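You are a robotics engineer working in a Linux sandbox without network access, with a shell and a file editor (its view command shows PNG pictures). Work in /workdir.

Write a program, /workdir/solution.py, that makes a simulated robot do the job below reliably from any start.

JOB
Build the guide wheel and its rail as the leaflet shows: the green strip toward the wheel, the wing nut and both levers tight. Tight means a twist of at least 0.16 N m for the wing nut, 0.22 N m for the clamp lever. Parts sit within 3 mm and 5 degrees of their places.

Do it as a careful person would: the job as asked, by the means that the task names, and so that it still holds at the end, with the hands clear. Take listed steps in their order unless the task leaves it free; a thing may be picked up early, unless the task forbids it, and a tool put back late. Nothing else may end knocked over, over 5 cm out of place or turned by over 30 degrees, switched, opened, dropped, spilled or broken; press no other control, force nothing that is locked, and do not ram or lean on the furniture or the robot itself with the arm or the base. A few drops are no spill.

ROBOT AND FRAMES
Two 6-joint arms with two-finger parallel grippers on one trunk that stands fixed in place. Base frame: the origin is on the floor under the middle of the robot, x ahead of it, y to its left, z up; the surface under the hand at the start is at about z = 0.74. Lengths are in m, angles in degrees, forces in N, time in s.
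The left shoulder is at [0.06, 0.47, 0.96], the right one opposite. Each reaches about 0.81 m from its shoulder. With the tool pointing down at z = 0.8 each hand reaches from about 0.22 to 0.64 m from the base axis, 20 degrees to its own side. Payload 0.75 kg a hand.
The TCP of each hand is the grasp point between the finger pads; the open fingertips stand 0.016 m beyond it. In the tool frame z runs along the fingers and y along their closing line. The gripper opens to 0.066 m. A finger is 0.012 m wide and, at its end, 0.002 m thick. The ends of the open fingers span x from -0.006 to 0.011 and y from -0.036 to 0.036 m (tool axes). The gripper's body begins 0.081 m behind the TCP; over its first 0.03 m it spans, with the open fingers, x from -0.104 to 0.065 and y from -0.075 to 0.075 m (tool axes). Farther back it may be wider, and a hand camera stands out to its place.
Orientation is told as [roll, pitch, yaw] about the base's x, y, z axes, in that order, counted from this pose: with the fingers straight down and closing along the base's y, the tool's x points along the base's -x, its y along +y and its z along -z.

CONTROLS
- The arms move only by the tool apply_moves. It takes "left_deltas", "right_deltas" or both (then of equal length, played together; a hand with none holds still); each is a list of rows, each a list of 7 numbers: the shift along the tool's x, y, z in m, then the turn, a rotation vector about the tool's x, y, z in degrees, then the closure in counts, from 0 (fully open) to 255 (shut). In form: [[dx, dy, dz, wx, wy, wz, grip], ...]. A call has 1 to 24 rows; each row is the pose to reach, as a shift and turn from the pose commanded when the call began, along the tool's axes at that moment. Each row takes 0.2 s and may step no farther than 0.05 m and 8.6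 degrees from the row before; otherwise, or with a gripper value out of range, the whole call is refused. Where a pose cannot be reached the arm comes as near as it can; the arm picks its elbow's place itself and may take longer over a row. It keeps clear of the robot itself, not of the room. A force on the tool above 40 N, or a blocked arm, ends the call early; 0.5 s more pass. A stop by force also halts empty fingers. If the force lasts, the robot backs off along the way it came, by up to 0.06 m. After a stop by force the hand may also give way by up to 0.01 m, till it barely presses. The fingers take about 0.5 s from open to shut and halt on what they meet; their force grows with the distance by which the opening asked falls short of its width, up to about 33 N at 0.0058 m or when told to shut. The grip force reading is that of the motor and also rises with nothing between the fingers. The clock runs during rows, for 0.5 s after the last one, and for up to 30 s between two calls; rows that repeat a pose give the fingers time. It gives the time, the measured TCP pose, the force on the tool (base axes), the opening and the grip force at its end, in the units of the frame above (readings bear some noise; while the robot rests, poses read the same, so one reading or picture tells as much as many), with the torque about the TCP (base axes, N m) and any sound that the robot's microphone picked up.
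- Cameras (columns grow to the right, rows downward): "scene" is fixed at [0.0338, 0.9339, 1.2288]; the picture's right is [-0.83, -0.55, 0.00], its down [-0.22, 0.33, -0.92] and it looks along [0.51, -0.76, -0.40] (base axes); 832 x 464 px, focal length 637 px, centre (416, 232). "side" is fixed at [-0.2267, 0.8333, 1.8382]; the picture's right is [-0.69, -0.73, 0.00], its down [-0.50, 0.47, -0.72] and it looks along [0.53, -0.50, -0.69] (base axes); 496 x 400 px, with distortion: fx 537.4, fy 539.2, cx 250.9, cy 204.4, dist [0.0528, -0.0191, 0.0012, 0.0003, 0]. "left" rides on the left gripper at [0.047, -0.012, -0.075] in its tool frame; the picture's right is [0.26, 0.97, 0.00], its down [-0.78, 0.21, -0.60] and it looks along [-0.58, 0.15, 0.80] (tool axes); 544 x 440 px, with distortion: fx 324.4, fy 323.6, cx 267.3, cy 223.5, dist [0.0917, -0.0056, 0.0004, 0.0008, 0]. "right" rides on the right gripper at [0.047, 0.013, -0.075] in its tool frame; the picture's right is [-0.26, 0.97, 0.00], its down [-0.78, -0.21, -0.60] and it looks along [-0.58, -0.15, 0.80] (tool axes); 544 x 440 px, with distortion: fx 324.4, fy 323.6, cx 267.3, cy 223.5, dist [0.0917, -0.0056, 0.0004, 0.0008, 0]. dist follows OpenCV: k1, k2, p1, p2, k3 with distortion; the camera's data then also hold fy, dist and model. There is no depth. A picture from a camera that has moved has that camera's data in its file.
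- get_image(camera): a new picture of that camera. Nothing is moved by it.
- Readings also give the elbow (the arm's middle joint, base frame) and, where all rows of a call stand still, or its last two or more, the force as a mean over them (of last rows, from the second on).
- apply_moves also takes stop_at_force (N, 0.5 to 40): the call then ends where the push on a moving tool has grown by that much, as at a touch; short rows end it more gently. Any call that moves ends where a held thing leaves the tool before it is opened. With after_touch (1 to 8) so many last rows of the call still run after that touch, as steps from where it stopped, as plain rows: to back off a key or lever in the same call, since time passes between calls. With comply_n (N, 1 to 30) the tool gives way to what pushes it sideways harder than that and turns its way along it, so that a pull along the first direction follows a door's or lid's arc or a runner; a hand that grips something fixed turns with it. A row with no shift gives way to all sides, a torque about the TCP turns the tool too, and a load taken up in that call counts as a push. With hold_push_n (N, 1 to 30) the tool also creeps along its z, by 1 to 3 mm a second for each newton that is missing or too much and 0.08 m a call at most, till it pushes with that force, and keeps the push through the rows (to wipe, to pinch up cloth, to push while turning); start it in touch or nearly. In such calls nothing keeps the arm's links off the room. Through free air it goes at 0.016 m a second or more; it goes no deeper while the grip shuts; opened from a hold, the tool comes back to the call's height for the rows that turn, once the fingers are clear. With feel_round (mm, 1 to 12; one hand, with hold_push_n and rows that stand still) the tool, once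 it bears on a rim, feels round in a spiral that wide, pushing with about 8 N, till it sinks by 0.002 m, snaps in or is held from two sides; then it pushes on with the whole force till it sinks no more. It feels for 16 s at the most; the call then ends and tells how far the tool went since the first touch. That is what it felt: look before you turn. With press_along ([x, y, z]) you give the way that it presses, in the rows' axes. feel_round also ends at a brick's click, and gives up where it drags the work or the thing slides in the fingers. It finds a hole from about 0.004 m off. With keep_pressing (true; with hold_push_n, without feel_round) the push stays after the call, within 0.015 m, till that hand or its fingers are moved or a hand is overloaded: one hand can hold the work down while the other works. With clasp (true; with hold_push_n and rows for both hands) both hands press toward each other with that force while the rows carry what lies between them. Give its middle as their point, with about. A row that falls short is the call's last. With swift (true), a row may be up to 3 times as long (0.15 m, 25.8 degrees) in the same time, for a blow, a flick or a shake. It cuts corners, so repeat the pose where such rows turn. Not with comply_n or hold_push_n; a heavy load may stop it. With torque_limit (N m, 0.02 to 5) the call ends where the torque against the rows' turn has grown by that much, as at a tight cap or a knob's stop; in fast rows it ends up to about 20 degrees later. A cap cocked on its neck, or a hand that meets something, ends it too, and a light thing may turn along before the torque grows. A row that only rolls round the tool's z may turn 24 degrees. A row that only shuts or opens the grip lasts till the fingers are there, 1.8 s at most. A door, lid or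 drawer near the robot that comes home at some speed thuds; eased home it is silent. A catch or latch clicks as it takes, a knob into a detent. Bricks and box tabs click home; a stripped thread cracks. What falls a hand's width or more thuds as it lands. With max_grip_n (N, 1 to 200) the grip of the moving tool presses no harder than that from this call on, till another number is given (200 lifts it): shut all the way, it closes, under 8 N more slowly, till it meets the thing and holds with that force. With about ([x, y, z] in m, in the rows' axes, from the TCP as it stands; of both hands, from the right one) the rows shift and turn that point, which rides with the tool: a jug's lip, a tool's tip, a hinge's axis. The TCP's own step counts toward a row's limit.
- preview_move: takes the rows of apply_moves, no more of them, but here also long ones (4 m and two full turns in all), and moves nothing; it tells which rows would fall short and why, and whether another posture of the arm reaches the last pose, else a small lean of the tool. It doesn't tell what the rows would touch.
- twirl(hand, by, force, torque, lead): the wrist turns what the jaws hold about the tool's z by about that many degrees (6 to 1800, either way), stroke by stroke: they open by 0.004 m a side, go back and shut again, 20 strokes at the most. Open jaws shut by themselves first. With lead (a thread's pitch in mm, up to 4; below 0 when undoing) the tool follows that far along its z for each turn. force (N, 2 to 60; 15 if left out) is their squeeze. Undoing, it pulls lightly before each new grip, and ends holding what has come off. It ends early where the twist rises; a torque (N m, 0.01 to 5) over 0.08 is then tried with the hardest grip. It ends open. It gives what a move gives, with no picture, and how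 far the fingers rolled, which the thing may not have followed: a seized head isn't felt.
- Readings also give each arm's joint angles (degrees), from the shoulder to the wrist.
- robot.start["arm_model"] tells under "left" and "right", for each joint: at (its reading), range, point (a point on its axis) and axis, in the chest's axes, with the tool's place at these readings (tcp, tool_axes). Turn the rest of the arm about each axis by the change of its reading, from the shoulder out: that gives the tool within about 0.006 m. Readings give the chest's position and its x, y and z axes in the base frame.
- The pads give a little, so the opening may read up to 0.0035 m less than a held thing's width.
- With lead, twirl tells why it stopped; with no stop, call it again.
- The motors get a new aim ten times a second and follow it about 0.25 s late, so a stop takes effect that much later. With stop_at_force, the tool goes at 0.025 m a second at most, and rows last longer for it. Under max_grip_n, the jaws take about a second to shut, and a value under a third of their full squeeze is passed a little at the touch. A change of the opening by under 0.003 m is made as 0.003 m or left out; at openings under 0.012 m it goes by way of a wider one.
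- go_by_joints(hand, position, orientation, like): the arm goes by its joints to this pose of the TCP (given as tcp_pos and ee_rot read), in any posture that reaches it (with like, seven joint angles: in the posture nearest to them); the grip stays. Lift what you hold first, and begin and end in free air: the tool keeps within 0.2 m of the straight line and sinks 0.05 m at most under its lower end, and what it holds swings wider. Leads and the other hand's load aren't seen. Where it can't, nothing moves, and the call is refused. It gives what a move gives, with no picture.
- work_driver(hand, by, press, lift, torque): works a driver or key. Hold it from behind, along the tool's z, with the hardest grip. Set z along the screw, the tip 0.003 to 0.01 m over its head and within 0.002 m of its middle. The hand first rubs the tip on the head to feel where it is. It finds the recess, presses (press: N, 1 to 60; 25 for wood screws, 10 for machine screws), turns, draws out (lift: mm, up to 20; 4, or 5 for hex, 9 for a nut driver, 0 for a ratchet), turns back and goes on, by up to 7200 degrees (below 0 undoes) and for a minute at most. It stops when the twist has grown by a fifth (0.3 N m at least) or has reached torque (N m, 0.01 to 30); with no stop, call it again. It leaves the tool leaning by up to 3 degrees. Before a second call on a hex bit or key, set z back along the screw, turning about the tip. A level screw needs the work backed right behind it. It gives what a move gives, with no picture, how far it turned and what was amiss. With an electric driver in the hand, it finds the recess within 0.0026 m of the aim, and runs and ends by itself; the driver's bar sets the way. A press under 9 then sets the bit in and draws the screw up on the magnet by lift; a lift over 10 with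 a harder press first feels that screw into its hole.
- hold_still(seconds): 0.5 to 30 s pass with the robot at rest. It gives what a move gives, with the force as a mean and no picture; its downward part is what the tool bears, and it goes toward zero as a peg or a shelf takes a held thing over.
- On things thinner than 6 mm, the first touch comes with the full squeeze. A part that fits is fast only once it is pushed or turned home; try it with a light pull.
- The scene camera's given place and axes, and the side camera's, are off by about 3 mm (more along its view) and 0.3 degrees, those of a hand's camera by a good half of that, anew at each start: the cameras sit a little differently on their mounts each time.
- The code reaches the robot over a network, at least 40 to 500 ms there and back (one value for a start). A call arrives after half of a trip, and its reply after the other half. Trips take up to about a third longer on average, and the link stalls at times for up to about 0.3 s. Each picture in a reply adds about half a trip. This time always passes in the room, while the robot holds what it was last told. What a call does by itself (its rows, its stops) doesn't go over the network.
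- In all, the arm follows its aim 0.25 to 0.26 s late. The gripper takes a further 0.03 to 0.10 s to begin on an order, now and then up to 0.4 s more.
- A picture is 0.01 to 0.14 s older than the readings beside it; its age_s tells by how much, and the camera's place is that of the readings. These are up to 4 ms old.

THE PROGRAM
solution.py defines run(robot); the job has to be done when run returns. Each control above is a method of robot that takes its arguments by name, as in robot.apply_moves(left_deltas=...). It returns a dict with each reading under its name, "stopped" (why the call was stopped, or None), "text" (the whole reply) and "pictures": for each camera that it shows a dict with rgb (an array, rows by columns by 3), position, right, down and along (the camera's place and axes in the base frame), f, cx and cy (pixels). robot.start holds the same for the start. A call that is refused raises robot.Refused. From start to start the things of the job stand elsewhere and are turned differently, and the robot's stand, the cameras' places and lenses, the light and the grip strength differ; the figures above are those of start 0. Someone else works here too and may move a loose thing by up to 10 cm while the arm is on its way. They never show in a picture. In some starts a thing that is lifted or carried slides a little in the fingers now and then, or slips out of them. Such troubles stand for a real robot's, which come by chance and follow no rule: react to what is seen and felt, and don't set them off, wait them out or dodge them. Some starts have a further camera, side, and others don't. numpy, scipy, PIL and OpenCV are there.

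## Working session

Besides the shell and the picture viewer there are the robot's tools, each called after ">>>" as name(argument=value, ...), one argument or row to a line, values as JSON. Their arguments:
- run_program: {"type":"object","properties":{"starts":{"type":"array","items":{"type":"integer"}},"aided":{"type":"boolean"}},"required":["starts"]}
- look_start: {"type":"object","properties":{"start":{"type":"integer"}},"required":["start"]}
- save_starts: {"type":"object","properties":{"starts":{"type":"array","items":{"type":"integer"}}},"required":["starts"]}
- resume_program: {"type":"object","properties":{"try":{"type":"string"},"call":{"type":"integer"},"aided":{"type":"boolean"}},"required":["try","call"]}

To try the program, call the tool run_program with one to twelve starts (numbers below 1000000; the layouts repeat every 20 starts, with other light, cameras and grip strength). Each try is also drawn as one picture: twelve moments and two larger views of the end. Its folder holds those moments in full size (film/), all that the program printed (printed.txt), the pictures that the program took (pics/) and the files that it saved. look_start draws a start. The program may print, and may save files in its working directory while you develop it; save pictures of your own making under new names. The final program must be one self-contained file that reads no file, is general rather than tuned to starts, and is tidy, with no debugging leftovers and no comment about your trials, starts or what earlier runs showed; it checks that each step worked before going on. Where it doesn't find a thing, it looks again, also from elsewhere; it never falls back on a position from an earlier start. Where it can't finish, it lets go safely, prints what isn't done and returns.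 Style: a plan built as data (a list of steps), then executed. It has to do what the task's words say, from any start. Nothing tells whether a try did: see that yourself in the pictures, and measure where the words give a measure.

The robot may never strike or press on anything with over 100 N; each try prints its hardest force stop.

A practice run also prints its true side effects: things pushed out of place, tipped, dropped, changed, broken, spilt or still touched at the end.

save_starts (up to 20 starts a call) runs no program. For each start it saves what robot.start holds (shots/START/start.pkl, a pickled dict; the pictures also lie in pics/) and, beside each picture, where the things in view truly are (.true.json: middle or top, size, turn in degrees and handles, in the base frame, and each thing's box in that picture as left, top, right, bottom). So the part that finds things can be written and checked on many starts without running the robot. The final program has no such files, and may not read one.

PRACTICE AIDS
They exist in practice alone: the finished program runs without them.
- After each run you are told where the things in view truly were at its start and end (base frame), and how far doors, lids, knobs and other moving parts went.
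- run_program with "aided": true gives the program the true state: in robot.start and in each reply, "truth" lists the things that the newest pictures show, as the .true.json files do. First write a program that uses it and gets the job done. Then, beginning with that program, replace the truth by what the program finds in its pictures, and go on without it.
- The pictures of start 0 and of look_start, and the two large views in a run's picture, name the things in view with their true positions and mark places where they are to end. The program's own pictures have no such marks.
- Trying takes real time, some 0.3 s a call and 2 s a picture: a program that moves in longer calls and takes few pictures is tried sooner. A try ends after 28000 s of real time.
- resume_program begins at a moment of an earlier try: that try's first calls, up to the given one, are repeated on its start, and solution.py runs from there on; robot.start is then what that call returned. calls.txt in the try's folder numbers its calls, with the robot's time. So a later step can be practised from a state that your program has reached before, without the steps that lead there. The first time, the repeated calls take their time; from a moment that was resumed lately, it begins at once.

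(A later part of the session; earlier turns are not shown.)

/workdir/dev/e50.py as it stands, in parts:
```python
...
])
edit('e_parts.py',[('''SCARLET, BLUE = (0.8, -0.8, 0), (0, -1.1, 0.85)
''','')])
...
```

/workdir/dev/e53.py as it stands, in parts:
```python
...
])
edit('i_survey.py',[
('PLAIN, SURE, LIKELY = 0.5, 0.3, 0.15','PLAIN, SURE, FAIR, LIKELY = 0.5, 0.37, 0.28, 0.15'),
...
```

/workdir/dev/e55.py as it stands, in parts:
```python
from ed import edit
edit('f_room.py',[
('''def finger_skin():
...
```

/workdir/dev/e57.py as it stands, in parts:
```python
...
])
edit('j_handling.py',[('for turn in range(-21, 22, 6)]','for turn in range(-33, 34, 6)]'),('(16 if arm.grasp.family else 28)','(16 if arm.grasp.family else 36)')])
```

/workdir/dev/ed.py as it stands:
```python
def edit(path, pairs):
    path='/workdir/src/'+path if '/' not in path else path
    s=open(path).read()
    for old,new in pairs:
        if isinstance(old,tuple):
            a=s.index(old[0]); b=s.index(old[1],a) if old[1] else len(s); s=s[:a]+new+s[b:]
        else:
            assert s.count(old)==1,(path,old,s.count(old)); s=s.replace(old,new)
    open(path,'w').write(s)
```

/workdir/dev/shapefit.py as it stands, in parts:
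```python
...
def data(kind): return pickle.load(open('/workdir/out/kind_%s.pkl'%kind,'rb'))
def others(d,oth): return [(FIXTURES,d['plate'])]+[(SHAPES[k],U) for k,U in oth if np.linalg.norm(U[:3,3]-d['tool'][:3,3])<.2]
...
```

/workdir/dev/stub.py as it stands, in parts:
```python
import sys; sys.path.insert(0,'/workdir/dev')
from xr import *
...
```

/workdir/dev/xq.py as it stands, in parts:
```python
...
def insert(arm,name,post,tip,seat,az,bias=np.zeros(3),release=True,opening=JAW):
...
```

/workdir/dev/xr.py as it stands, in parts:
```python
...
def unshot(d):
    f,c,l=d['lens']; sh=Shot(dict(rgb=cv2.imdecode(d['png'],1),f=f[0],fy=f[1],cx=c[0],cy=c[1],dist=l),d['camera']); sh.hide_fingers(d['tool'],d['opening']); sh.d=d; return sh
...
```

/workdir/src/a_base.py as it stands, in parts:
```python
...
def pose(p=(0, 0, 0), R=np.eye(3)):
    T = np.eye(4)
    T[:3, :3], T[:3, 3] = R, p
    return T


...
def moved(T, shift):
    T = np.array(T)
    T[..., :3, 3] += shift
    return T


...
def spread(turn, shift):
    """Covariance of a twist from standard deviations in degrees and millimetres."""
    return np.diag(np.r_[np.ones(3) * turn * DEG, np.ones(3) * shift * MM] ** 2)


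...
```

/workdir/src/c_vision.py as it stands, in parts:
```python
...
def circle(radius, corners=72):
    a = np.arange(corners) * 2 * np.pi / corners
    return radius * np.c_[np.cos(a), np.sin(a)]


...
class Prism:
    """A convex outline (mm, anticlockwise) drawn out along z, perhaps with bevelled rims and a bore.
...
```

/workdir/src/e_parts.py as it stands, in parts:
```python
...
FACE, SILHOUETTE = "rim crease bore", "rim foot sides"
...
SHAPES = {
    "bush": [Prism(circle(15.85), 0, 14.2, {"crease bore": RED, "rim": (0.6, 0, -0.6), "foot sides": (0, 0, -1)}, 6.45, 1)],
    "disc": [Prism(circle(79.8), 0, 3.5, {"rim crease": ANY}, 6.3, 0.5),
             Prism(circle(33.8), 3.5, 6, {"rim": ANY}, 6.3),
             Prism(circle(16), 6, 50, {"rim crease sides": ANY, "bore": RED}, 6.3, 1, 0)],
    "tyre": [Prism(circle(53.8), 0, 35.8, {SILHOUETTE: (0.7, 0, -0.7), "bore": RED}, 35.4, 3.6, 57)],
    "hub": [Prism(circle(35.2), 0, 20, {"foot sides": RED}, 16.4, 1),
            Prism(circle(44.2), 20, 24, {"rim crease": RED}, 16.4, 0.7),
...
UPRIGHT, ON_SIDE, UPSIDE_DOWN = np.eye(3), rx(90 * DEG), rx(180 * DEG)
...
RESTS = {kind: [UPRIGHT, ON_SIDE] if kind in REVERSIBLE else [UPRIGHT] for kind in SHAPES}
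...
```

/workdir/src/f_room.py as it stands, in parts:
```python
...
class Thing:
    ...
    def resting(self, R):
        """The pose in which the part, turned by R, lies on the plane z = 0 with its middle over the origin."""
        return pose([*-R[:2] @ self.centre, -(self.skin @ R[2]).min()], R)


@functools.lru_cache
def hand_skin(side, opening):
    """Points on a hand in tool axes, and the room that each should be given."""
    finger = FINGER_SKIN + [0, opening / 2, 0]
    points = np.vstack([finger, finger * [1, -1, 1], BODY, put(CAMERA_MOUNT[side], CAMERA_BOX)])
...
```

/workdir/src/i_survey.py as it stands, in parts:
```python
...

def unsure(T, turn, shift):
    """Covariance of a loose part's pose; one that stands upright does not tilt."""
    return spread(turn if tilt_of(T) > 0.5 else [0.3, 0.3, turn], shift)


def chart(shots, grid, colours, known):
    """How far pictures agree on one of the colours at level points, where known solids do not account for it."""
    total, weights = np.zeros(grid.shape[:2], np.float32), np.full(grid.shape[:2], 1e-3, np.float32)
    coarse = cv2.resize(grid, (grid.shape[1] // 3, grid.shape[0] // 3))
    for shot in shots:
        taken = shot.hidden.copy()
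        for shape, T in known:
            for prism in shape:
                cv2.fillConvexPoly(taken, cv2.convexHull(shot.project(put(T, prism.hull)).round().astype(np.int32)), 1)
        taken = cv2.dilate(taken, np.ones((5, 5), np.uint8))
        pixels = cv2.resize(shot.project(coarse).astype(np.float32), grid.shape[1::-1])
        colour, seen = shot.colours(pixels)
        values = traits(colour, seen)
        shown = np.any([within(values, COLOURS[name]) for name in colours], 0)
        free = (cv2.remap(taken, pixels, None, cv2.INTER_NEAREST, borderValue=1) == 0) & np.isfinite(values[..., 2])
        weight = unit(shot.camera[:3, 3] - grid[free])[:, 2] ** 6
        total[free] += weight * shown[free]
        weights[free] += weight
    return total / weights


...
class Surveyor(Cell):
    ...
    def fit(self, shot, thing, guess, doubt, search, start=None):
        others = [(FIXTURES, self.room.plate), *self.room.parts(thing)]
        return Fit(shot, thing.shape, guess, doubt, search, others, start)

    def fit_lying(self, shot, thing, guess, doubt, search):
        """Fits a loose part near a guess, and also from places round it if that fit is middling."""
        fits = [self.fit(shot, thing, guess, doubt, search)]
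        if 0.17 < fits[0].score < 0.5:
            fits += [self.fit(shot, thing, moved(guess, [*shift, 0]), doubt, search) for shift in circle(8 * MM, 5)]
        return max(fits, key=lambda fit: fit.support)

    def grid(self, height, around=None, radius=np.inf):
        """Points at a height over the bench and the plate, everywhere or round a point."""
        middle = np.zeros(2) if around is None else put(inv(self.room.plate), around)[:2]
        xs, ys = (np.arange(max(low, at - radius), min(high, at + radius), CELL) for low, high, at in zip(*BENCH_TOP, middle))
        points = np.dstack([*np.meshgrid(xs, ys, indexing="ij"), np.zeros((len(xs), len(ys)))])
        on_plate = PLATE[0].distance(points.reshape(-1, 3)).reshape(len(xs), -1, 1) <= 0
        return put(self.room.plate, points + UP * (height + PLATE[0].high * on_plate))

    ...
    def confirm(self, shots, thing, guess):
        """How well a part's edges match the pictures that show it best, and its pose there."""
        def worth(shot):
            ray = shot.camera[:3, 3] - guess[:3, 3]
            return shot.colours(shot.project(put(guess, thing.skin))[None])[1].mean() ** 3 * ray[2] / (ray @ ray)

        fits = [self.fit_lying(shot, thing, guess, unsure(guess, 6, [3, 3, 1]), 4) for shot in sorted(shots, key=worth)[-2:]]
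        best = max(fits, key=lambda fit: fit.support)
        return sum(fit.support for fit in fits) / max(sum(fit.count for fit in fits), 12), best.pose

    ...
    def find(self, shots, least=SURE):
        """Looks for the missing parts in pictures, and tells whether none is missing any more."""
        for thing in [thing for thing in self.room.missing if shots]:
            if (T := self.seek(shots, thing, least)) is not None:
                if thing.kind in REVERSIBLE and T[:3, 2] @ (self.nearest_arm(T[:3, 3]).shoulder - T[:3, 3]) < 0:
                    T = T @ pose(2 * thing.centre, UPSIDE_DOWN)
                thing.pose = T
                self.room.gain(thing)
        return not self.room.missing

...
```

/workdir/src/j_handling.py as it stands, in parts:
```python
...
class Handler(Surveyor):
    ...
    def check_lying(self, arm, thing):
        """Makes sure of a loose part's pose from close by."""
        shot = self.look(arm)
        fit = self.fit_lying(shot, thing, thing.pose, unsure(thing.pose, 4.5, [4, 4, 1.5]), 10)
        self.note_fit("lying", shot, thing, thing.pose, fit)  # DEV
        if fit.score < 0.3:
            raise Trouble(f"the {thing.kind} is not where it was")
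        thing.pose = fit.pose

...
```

View /workdir/out/a.png

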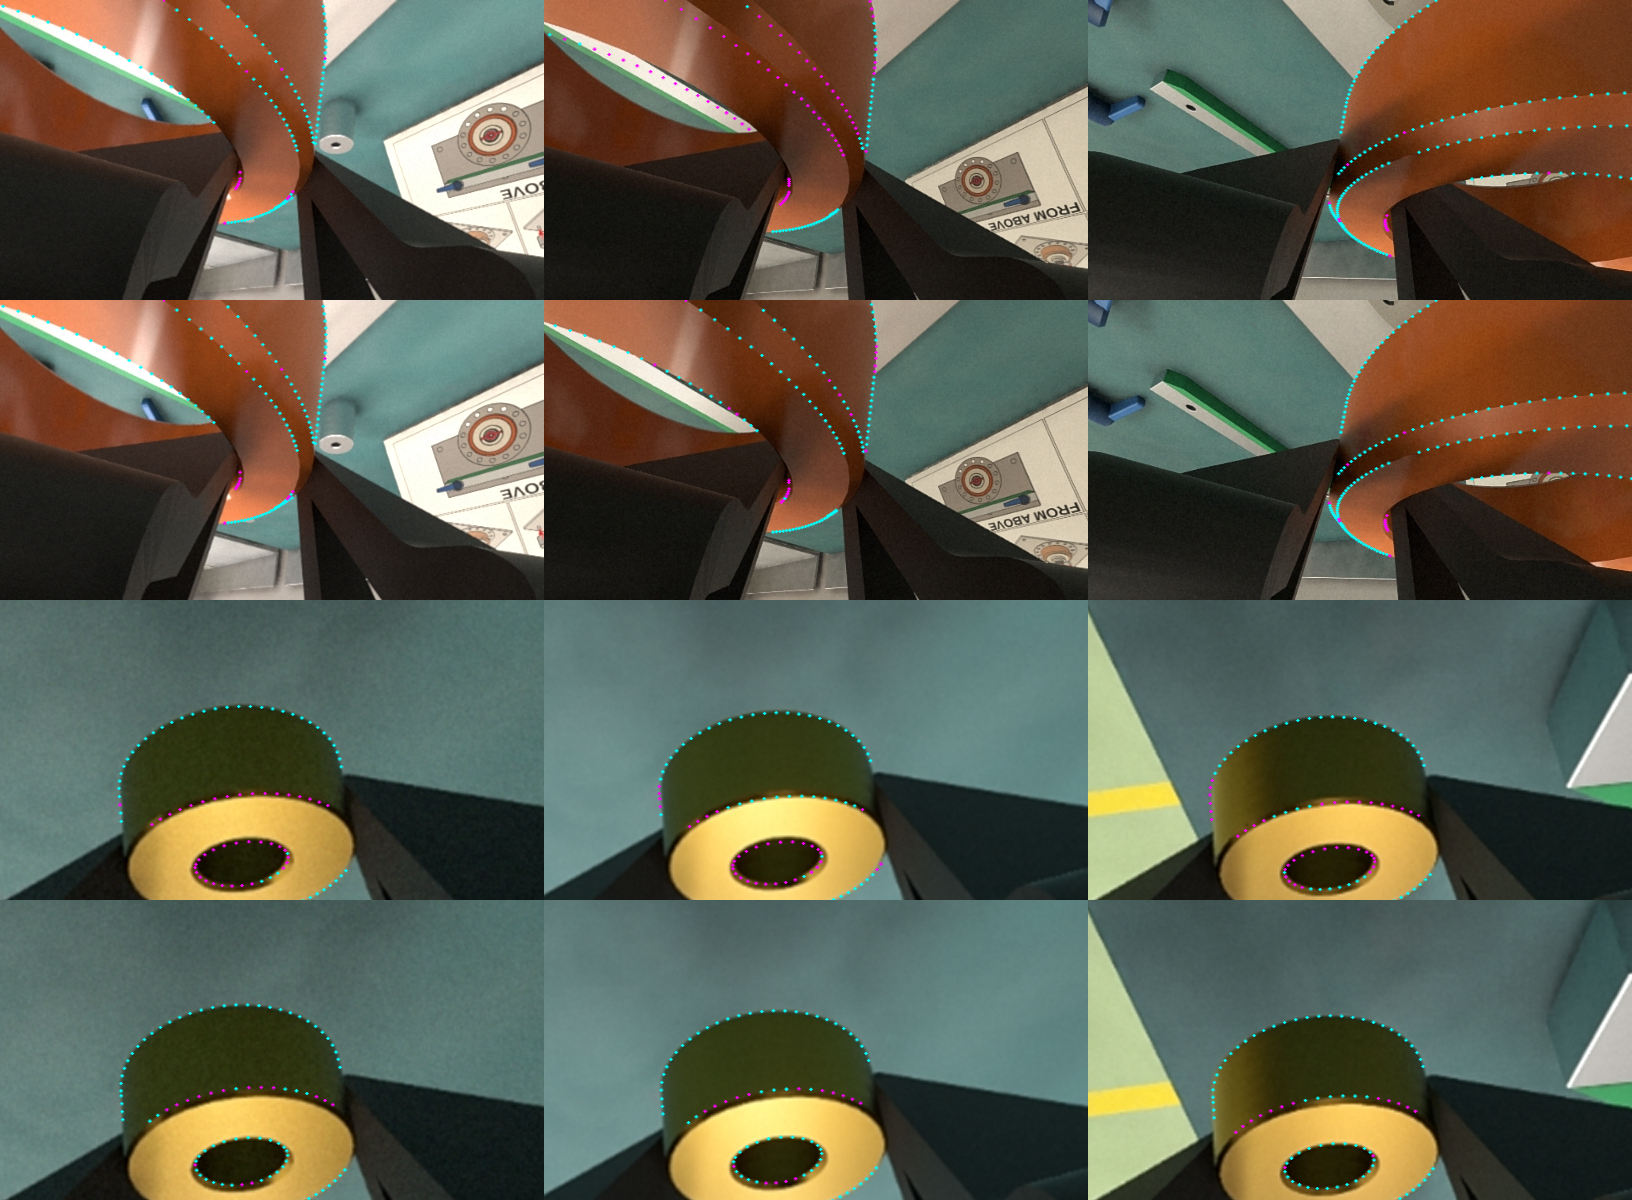

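```bash
cd /workdir/dev && cat > /tmp/e.py <<'E'
import sys; sys.path.insert(0,'/workdir/dev')
from ed import edit
edit('e_parts.py',[
('''    "tyre": [Prism(circle(53.8), 0, 35.8, {SILHOUETTE: (0.7, 0, -0.7), "bore": RED}, 35.4, 3.6, 57)],
''','''    "tyre": [Prism(circle(53.8), 3, 32.7, {SILHOUETTE: (0.7, 0, -0.7), "crease": ANY}, 39),
             Prism(circle(50.8), 0, 35.7, {"rim crease foot": ANY}, 38), Prism(circle(42), 0, 35.7, {"bore": ANY}, 36, 2, 55)],
''')])
E
python3 /tmp/e.py; cat > q10.py <<'E'
from shapefit import *
rest=RESTS['lever'][:2]; out=[]; U=[]
for who,d,T,oth in data('lever'):
    if who!='lying': continue
    sh=unshot(d); o=others(d,oth)
    R=max(rest,key=lambda R:R[2]@T[2,:3]); up=T[:3,:3]@R[2]; fix=np.cross(up,UP); c=put(T,[0,0,21e-3])
    flat=pose(c,rot(fix)@T[:3,:3])@pose([0,0,-21e-3])
    a=Fit(sh,SHAPES['lever'],flat,spread(4.5,[4,4,1.5]),10,o); b=Fit(sh,SHAPES['lever'],flat,spread([.3,.3,4.5],[4,4,1.5]),10,o)
    u=a.pose[2,:3]*[1,np.sign(R[2,1]),1]; U.append(u)
    out.append((round(np.degrees(np.arccos(min(1,a.pose[2,:3]@R[2]))),1),d['id'],round(a.score,2),round(b.score,2),round(np.degrees(np.arcsin(np.linalg.norm(fix))),1)))
U=np.array(U); print(np.degrees(np.percentile(U[:,[0,2]],[10,25,50,75,90],axis=0)).round(1).T,np.degrees(rest[0][2]))
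print(np.percentile([o[0] for o in out],[50,75,90,95]), np.percentile([o[3]/o[2] for o in out],[2,5,10,25,50]).round(2)); print(*sorted(out)[::-1][:30],sep='\n')
E
python3 q10.py | sed 's/np.float64//g'
```

```text
[[-8.5 -7.7 -6.7 -6.  -5.3]
 [-5.5 -5.  -4.7 -4.5 -4.2]] [-6.96 56.65 -4.99]
[1.   1.5  2.54 5.44] [nan nan nan nan nan]
((37.9), '210 s166', (0.0), (0.0), (85.0))
((37.9), '200 s165', (0.0), (0.0), (85.0))
((17.7), '49 s175', (0.68), (0.33), (18.0))
((15.2), '49 s174', (0.68), (0.2), (13.5))
((11.7), '58 s120', (0.78), (0.5), (11.5))
((11.4), '58 s110', (0.68), (0.41), (10.3))
((11.1), '58 s103', (0.68), (0.4), (10.7))
((10.6), '58 s127', (0.74), (0.35), (10.6))
((9.5), '58 s128', (0.66), (0.4), (9.3))
((9.2), '218 s46', (0.57), (0.37), (9.7))
((8.9), '218 s45', (0.51), (0.34), (6.7))
((5.7), '208 s187', (0.56), (0.66), (5.6))
((5.5), '208 s175', (0.56), (0.63), (5.5))
((5.3), '208 s193', (0.56), (0.63), (5.4))
((5.2), '208 s181', (0.58), (0.61), (4.9))
((5.2), '208 s169', (0.56), (0.6), (5.1))
((4.1), '208 s163', (0.65), (0.61), (3.4))
((3.6), '44 s123', (0.66), (0.63), (3.9))
((2.9), '211 s141', (0.65), (0.59), (3.6))
((2.9), '208 s194', (0.69), (0.67), (5.0))
((2.9), '200 s177', (0.68), (0.62), (2.8))
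((2.7), '46 s165', (0.74), (0.66), (1.9))
((2.7), '202 s210', (0.7), (0.69), (1.8))
((2.6), '52 s153', (0.67), (0.65), (3.0))
((2.6), '210 s165', (0.69), (0.53), (3.3))
((2.5), '56 s165', (0.57), (0.58), (6.3))
((2.4), '58 s182', (0.75), (0.68), (1.8))
((2.4), '41 s197', (0.75), (0.74), (1.0))
((2.4), '210 s171', (0.69), (0.55), (3.2))
((2.4), '202 s227', (0.68), (0.67), (1.6))/workdir/dev/q10.py:12: RuntimeWarning: invalid value encountered in scalar divide
  print(np.percentile([o[0] for o in out],[50,75,90,95]), np.percentile([o[3]/o[2] for o in out],[2,5,10,25,50]).round(2)); print(*sorted(out)[::-1][:30],sep='\n')
```

```bash
cd /workdir/dev && cat > /tmp/e.py <<'E'
import sys; sys.path.insert(0,'/workdir/dev')
from ed import edit
edit('f_room.py',[('''        return pose([*-R[:2] @ self.centre, -(self.skin @ R[2]).min()], R)
''','''        return pose([*-R[:2] @ self.centre, -(self.skin @ R[2]).min()], R)

    def levelled(self, T):
        """Pose T, tilted about the part's middle into the nearest way of lying."""
        up = T[:3, :3] @ max((R[2] for R in RESTS[self.kind]), key=lambda up: up @ T[2, :3])
        return pose(put(T, self.centre), rot(np.cross(up, UP)) @ T[:3, :3]) @ pose(-self.centre)
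''')])
edit('i_survey.py',[(('def unsure(','def chart('),''),
(('    def fit_lying(','    def grid('),'''    def fit_lying(self, shot, thing, guess, turn, shift, search):
        """Fits a loose part near a guess; it counts as lying level unless it matches far better when it leans."""
        def fit_round(T, doubt):
            fits = [self.fit(shot, thing, T, doubt, search)]
            if 0.17 < fits[0].score < 0.5:
                fits += [self.fit(shot, thing, moved(T, [*aside, 0]), doubt, search) for aside in circle(8 * MM, 5)]
            return max(fits, key=lambda fit: fit.support)

        level = fit_round(thing.levelled(guess), spread([0.3, 0.3, turn], shift))
        tilted = fit_round(guess, spread(turn, shift)) if level.score < 0.55 else level
        return tilted if tilted.support > 1.25 * level.support else level

'''),
('unsure(guess, 6, [3, 3, 1]), 4)','6, [3, 3, 1], 4)'),
('pose(2 * thing.centre, UPSIDE_DOWN)','pose(2 * thing.centre, ry(np.pi))')])
edit('j_handling.py',[('unsure(thing.pose, 4.5, [4, 4, 1.5]), 10)','4.5, [4, 4, 1.5], 10)')])
E
python3 /tmp/e.py; cat fb.py fb2.py; a=$(grep -n 'TROUBLE n739' ../runs/051_start200/log.txt | cut -d: -f1); sed -n "$((a-22)),$((a+12))p" ../runs/051_start200/log.txt | sed 's/  */ /g; s/ sd \[[^]]*\]//' | cut -c1-170
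```

```text
"finder benchmark on first surveys"
from xr import *
import i_survey
cv2.setNumThreads(1)
def one(run):
    n=int(run.split('start')[1]); S=shots_of(run); first=[]
    for d in S:
        if 'survey' in d['who']: first.append(d)
        elif first: break
    if not first: return []
    first=first[:22]
    c=load(f'{run}/s00'); plate=c.room.plate; g=np.round((rz(-yaw_of(plate))@plate[:3,3]-[.03,.04,0])/.05)*.05+[.03,.04,0]; tr=[(k,put(plate,np.array(t['centre'])-g)) for k,ts in truth(n%20).items() for t in ts if k in SHAPES]
    out=[]
    def nf(self,thing,m,s,T):
        p=put(T,thing.centre); ok=any(k==thing.kind and np.linalg.norm((p-q)[:2])<(.03 if k in('lever',) else .012) for k,q in tr)
        out.append((run[-2:],thing.kind,m,s,ok,(p*1e3).round(),round(tilt_of(T)/DEG)))
    Cell.note_find=nf; t=time.process_time(); done=c.find([unshot(d) for d in first])
    bad=[t.kind for t in c.room.things if not any(k==t.kind and np.linalg.norm((t.middle-q)[:2])<(.03 if k=='lever' else .012) for k,q in tr)]
    print(run,len(first),'missing',[t.kind for t in c.room.missing],'wrong',bad,'%.0fs'%(time.process_time()-t),flush=True); return out
if __name__=='__main__':
    from multiprocessing import Pool
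    runs=sorted(os.path.basename(p) for p in glob.glob('/workdir/runs/'+(sys.argv[1] if len(sys.argv)>1 else '04[57]_*')))
    with Pool(2) as P: R=sum(P.map(one,runs,1),[])
    pickle.dump(R,open('/workdir/out/fb.pkl','wb'))
import pickle,numpy as np
R=pickle.load(open('/workdir/out/fb.pkl','rb'))
for k in sorted({r[1] for r in R}):
    v=lambda r:r[2]**.5*r[3]
    tp={}
    for r in R:
        if r[1]==k and r[4]:
            key=(r[0],tuple((r[5][:2]/60).round())); 
            key=next((kk for kk in tp if kk[0]==r[0] and np.linalg.norm(tp[kk][5]-r[5])<45),key)
            if key not in tp or v(r)>v(tp[key]): tp[key]=r
    t=sorted(tp.values(),key=v); f=sorted([r for r in R if r[1]==k and not r[4]],key=v)
    print('%-8s'%k,len(t),*['%.2f=%.2f*%.2f(%s)'%(v(r),r[2],r[3],r[0]) for r in t[:3]],'| false',len(f),*['%.2f=%.2f*%.2f(%s %s %d)'%(v(r),r[2],r[3],r[0],r[5][:2],r[6]) for r in f[-2:]])
roll l n718 t937 tcp [520. 47.6 875.4] err [-3.2 -1. -3.9] [-0.1 1.1 2. ] F [-0.4, -0.1, 2.8] T [-0.25, -0.19, 0.33] w 0.0347 
roll l n719 t938 tcp [520. 47.9 875.1] err [-3.1 -0.7 -4.2] [0.2 1.2 2. ] F [4.0, -6.8, 4.3] T [-0.13, -0.14, 0.35] w 0.0352 
roll l n720 t939 tcp [520. 48.7 875.2] err [-3.1 0.1 -4.1] [0.3 1.4 2.3] F [-17.1, 15.1, -2.1] T [-0.29, -0.08, 0.34] w 0.0354 
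roll l n721 t940 tcp [520.5 49.1 875.1] err [-2.6 0.4 -4.2] [0.3 1.2 2.4] F [13.5, -14.6, 6.5] T [0.19, 0.12, 0.38] w 0.0352 
roll l n722 t941 tcp [520.6 49.8 874.8] err [-2.5 1.2 -4.5] [0.3 1.4 2.5] F [5.3, -6.7, 3.7] T [-0.03, -0.06, 0.37] w 0.0354 
roll l n723 t942 tcp [520.4 50.9 874.7] err [-2.7 2.3 -4.6] [0.5 1.4 3. ] F [-13.6, 11.9, -0.6] T [-0.27, -0.07, 0.44] w 0.0357 
roll l n724 t943 tcp [520.9 51.8 874.5] err [-2.3 3.2 -4.8] [0.5 1.6 3.1] F [-11.7, 8.9, 0.6] T [-0.1, -0.14, 0.49] w 0.0358 
roll l n725 t944 tcp [521.2 53.2 874.8] err [-2. 4.6 -4.5] [0.7 1.6 2.2] F [-24.6, 22.7, -3.7] T [-0.25, -0.23, 0.26] w 0.0355 
roll l n726 t945 tcp [522. 53.6 874.6] err [-1.2 5. -4.7] [0.6 1.8 3.4] F [-0.9, 0.6, 5.0] T [-0.19, 0.03, 0.46] w 0.0354 
roll l n727 t946 tcp [522.2 54.9 874.7] err [-0.9 6.3 -4.6] [0.9 1.8 3.6] F [-26.9, 23.8, -2.6] T [-0.39, -0.16, 0.49] w 0.0354 
roll l n728 t947 tcp [526.9 56.2 877.3] err [ 3.8 7.6 -2. ] [0.7 0.8 1.2] F [-14.1, 15.1, -0.7] T [0.23, 0.35, -0.04] w 0.0328 
roll l n729 t948 tcp [532.7 59.1 877.7] err [ 9.5 10.5 -1.6] [0.4 0.3 2.2] F [-4.8, 7.8, -0.4] T [-0.25, -0.18, 0.05] w 0.0323 
roll l n730 t949 tcp [537.2 62.5 878.9] err [14.1 13.9 -0.4] [ 0.2 -0. 2.6] F [19.3, -12.2, 7.1] T [0.07, 0.3, 0.1] w 0.0323 
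roll l n731 t950 tcp [541.3 66.1 879.4] err [18.2 17.5 0.1] [-0. -0.4 3.4] F [-4.8, 8.9, -3.7] T [-0.23, -0.19, 0.16] w 0.0333 
roll l n732 t951 tcp [542.1 66.5 883.1] err [19. 17.9 3.8] [ 0.1 -0.5 3.2] F [15.9, -6.7, 8.3] T [0.02, 0.25, 0.09] w 0.0322 
roll l n733 t952 tcp [542.9 67.4 882.1] err [19.7 18.8 2.8] [-0.1 -0.7 2.9] F [7.1, -0.6, 3.2] T [-0.15, -0.07, 0.04] w 0.0322 
roll l n734 t953 tcp [542.8 67.8 881.9] err [19.7 19.2 2.6] [-0.1 -0.5 3.7] F [-6.5, 12.1, -2.0] T [-0.05, -0.05, 0.2] w 0.0322 
roll l n735 t954 tcp [544.1 68.5 882.3] err [20.9 19.9 3. ] [-0.1 -0.7 3.7] F [-10.5, 15.4, -3.3] T [-0.31, -0.22, 0.16] w 0.0322 
roll l n736 t954 tcp [541.4 67.7 882. ] err [18.2 19.1 2.7] [ 0.4 -0.5 1.8] F [17.4, -7.5, 6.7] T [0.19, 0.07, 0.06] w 0.0315 
jaws l n737 t960 tcp [544.7 81.3 881. ] err [21.5 32.7 1.7] [2.1 0.3 0.6] F [-1.1, 9.0, 10.6] T [-0.04, 0.21, -0.51] w 0.0621 
roll l n738 t962 tcp [539.7 83.4 878.3] err [16.6 34.8 -1. ] [ 20.3 -14.4 -129.9] F [13.2, -12.4, 2.4] T [0.16, 0.18, -0.03] w 0.0603 STOP stopped in row 3 (left hand): t
go relax l n739 [-40. 57. -58. 1. 78. 133.] [0.55 0.07 0.9 ] |F| 1 
TROUBLE n739 tighten the wing nut stopped in row 3 (left hand): the force on the tool passed its limit at 56 N (the readings are from after the stop); the commanded pose 
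go travel l n740 [-40. 57. -59. 1. 79. 133.] [0.55 0.07 0.91] |F| 13 
go travel l n741 [-42. 55. -58. 1. 78. 65.] [0.54 0.05 0.93] |F| 7 
go travel l n742 [-43. 54. -58. 0. 78. -3.] [0.52 0.04 0.94] |F| 30 
 see 50 s92 post nut 0.51/103 [ 0.1 -0. 123.2] [ 0.1 -1.3 -0.1] at [525.7 45.1 857.1] yaw -11 #4 of [32 26 23 27 52 29]
turn_nut l n745 t971 tcp [520.7 50.3 885.2] err [-1.2 0.6 -1.3] [0.2 0.3 0.2] F [-3.6, 2.6, 2.3] T [0.31, 0.22, -0.03] w 0.0659 
settle l n746 t972 tcp [525.2 46.8 880.2] err [ 2. -1.8 1.5] [-0.2 -0.2 0.2] F [-15.7, 15.9, -0.9] T [-0.24, -0.13, 0.01] w 0.0659 
settle l n747 t973 tcp [521.5 48.9 876.8] err [-1.6 0.3 -1.9] [ 0. 0.2 -0.1] F [21.8, -20.8, 0.2] T [0.29, 0.18, 0.02] w 0.0659 
settle l n748 t974 tcp [523. 49.1 880.3] err [-0.2 0.5 1.6] [ 0.1 -0.1 0.1] F [-18.6, 17.2, -1.2] T [-0.3, -0.18, -0.02] w 0.0659 
 see 51 s93 post nut 0.52/117 [ 0.1 0.1 -0.1] [ 0.5 -1.2 -0.1] at [526.1 45.2 857. ] yaw -11
roll l n751 t978 tcp [524. 48.8 879.8] err [0.8 0.2 1.1] [ 0.3 -0.1 -0.2] F [-17.9, 16.3, -2.0] T [-0.16, -0.32, -0.01] w 0.0659 
jaws l n752 t979 tcp [524.3 48.9 880.1] err [1.1 0.3 1.4] [0.3 0.1 0.1] F [-17.1, 16.6, -1.9] T [-0.23, -0.22, -0.02] w 0.033 
roll l n753 t980 tcp [523. 50.5 869.7] err [-0.2 1.8 -9. ] [0.8 0.6 0.3] F [5.0, -5.9, -1.1] T [0.08, -0.05, 0.0] w 0.033 
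```

```bash
cd /workdir; wc -l src/*; cat src/l_screws.py
```

```text
      0 src/__pycache__
    204 src/a_base.py
    277 src/b_arm.py
    220 src/c_vision.py
    142 src/d_calibration.py
     41 src/e_parts.py
    156 src/f_room.py
    224 src/g_planner.py
     99 src/h_cell.py
    198 src/i_survey.py
    265 src/j_handling.py
    137 src/k_rail.py
    148 src/l_screws.py
    112 src/m_job.py
   2223 total
from k_rail import *  # DEV


# ---------------------------------------------------------------- the wing nut and the levers

PITCH = 1.25 * MM
FORK_OPENING = 33 * MM
FORK_START, FORK_END = -105 * DEG, 160 * DEG
NUT_RUBS, NUT_TIGHT = 0.2, 0.8
HANDLE_HEIGHT = 38.5 * MM
CRANK_STEP = 20 * DEG
LEVER_RUBS, LEVER_TIGHT = 0.28, 0.65
Crank = namedtuple("Crank", "radius lean depth")
CRANKS = [(((46 - radius) / 10) ** 2 + (lean / 30) ** 2 + (10 - depth) / 3, Crank(radius * MM, lean * DEG, depth * MM))
          for radius in range(31, 50, 3) for lean in range(15, 61, 3) for depth in range(10, -6, -3)]


def fingertip(crank):
    """The point between the shut fingers that is kept level with a lever's handle."""
    return np.array([3.5 * MM, 0, 15.9 * MM - crank.depth])


class ScrewFitter(RailFitter):
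    """Starts the nut and the levers on their threads, runs them down and tightens them."""

    def start_thread(self, place):
        """Sets a part on its post, turns it a little, and lets go once a light pull does not lift it."""
        if self.room.at(place):
            return
        arm = self.fetch(place)
        thing, holes = arm.thing, {arm: MIDDLE}
        seated, tip = self.offer(arm, place)
        turned = seated @ pose(R=rz(-SWING))
        for _ in range(3):
            self.enter(holes, seated, tip)
            arm.play(between(raised(seated, tip - PRESS), raised(turned, tip - PRESS), 0, 8) @ inv(arm.held))
            height = self.heights(holes, seated)[arm]
            with contextlib.suppress(Halt):
                self.rig.send({arm: arm.line(raised(turned, height + 8 * MM) @ inv(arm.held), count=4)})
            if self.heights(holes, seated)[arm] < height + 3 * MM:
                self.release(arm)
                self.check_post(arm, thing, place, [height])
                thing.place = place
                return
            self.bring(holes, raised(turned, tip + HOVER), 4)
            arm.play(between(raised(turned, tip + HOVER), raised(seated, tip + HOVER), 0, 8) @ inv(arm.held))
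        raise Trouble(f"the {thing.kind} does not take its thread")

    def check_screw(self, arm, thing):
        """Sees how far a part on its thread is turned, and returns its height over its seat."""
        height = thing.pose[2, 3] - self.room.over(thing.place.post, thing.place.seat)[2]
        return self.check_post(arm, thing, thing.place, [height])

    def turn_nut(self, place):
        """Turns the wing nut by half turns, with the half open fingers as a fork on its wings."""
        nut = self.room.at(place)
        arm = self.nearest_arm(nut.pose[:3, 3])
        azimuth = bearing(arm, nut.pose[:3, 3])

        def fork(lean):
            return backed(pose(nut.pose[:3, 3] + UP * 6 * MM, leaning(azimuth, lean)), 16 * MM)

        lean = min(np.arange(10, 36, 2) * DEG, key=lambda lean: follow(arm, [fork(lean)]) + (lean / (10 * DEG)) ** 2)
        self.call_up(arm, backed(fork(lean), 30 * MM))
        self.check_screw(arm, nut)
        arm.creep(backed(fork(lean), 8 * MM), PAD)
        for _ in range(24):
            arm.settle(fork(lean), PAD, 2 * MM)
            left = self.check_screw(arm, nut)
            rest = arm.aim[5]
            arm.roll(FORK_START + (azimuth - yaw_of(nut.pose) - FORK_START) % np.pi)
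            arm.jaws(FORK_OPENING)
            twist = 0
            with contextlib.suppress(Halt):
                while arm.aim[5] - rest < FORK_END - DEG and twist < NUT_TIGHT:
                    step = 3 * DEG if twist > NUT_RUBS else np.pi if left > 2.5 * MM else 15 * DEG
                    arm.roll(min(step, rest + FORK_END - arm.aim[5]))
                    twist = -arm.torque @ arm.tool[:3, 2]
                arm.roll(-15 * DEG)
            arm.jaws(JAW)
            arm.roll(rest - arm.aim[5])
            if twist >= NUT_TIGHT:
                break
        arm.slide(backed(fork(lean), 30 * MM))
        if twist < NUT_TIGHT or self.check_screw(arm, nut) > HOME:
            raise Trouble("the wing nut does not get tight on its seat")

    def crank_pose(self, arm, lever, crank, angle):
        point = lever.pose[:3, 3] + rz(angle) @ [crank.radius, 0, HANDLE_HEIGHT]
        return pose(point, leaning(bearing(arm, lever.pose[:3, 3]), crank.lean)) @ pose(-fingertip(crank))

    def best_crank(self, arm, lever, angle):
        """How the shut fingers best stand beside a lever, at an angle round it."""
        planner = Planner(self.room, self.arms, lever)
        solids = Solids([*planner.others, (lever.shape[:-1], raised(lever.pose, 2 * MM))])
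        tools = [self.crank_pose(arm, lever, crank, angle) for _, crank in CRANKS]
        costs = follow(arm, [tools]) + [cost for cost, _ in CRANKS]
        i = cheapest(zip(costs, range(len(tools))), lambda i: planner.crowding(arm, [tools[i]], 0, solids) / 2)[1]
        if i is None:
            raise Trouble("the fingers cannot get round a lever")
        return CRANKS[i][1]

    def crank_round(self, arm, lever, left):
        """Pushes a lever's handle clockwise with the shut fingers, for a turn or two; tells whether it got tight."""
        angle = yaw_of(lever.pose) + 2.5 * CRANK_STEP
        cranks = [self.best_crank(arm, lever, angle - i * CRANK_STEP) for i in range(18)]

        def after(gone):
            index, part = divmod(gone / CRANK_STEP + 1e-6, 1)
            crank = Crank(*np.array([cranks[int(index + i) % 18] for i in (0, 1)]).T @ [1 - part, part])
            return crank, raised(self.crank_pose(arm, lever, crank, angle - gone), -PITCH * gone / (2 * np.pi))

        gone, twist = 0, 0
        crank, goal = after(gone)
        self.travel(arm, raised(goal, 30 * MM))
        arm.jaws(0)
        for above in (20 * MM, 8 * MM, 0):
            arm.creep(raised(goal, above), fingertip(crank))
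        while gone < 2.1 * 2 * np.pi and twist < LEVER_TIGHT:
            gone += CRANK_STEP / (4 if twist > LEVER_RUBS else 2 if left - PITCH * gone / (2 * np.pi) < PITCH else 1)
            crank, goal = after(gone)
            try:
                (self.rig.send if twist > LEVER_RUBS else self.rig.play)({arm: arm.line(goal, 8 * MM)})
            except Halt:
                twist = LEVER_TIGHT
            outward = (put(arm.tool, fingertip(crank)) - lever.pose[:3, 3]) * [1, 1, 0]
            if twist < LEVER_TIGHT:
                twist = arm.push(fingertip(crank), np.cross(unit(outward), UP)) * np.linalg.norm(outward)
            if twist > LEVER_RUBS:
                arm.trim = arm.trim - 0.5 * unit(outward) * max(np.linalg.norm(outward) - crank.radius - 2 * MM, 0)
            self.note(arm, lever, crank, angle - gone, outward, twist)  # DEV
        trailing = wrap(np.arctan2(outward[1], outward[0]) - (angle - gone))
        arm.slide(after(gone - trailing - CRANK_STEP / 2)[1], 8 * MM)
        arm.slide(raised(arm.tool_at(arm.aim), 30 * MM), 10 * MM)
        arm.jaws(JAW)
        return twist >= LEVER_TIGHT

    def turn_lever(self, place):
        """Cranks a lever till it is on its seat and a further hard push no longer turns it."""
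        lever, arm, pushes = self.room.at(place), self.arms[place.post], 0
        for _ in range(10):
            self.face(arm, lever.pose[:3, 3] + UP * 25 * MM, 0.17, 15, lowest=0)
            before = yaw_of(lever.pose)
            left = self.check_screw(arm, lever)
            if left < HOME and pushes > 1 and abs(wrap(yaw_of(lever.pose) - before)) < 12 * DEG:
                return
            pushes = pushes + 1 if self.crank_round(arm, lever, left) else 0
        raise Trouble("a lever does not get tight on its seat")wc: src/__pycache__: Is a directory
```

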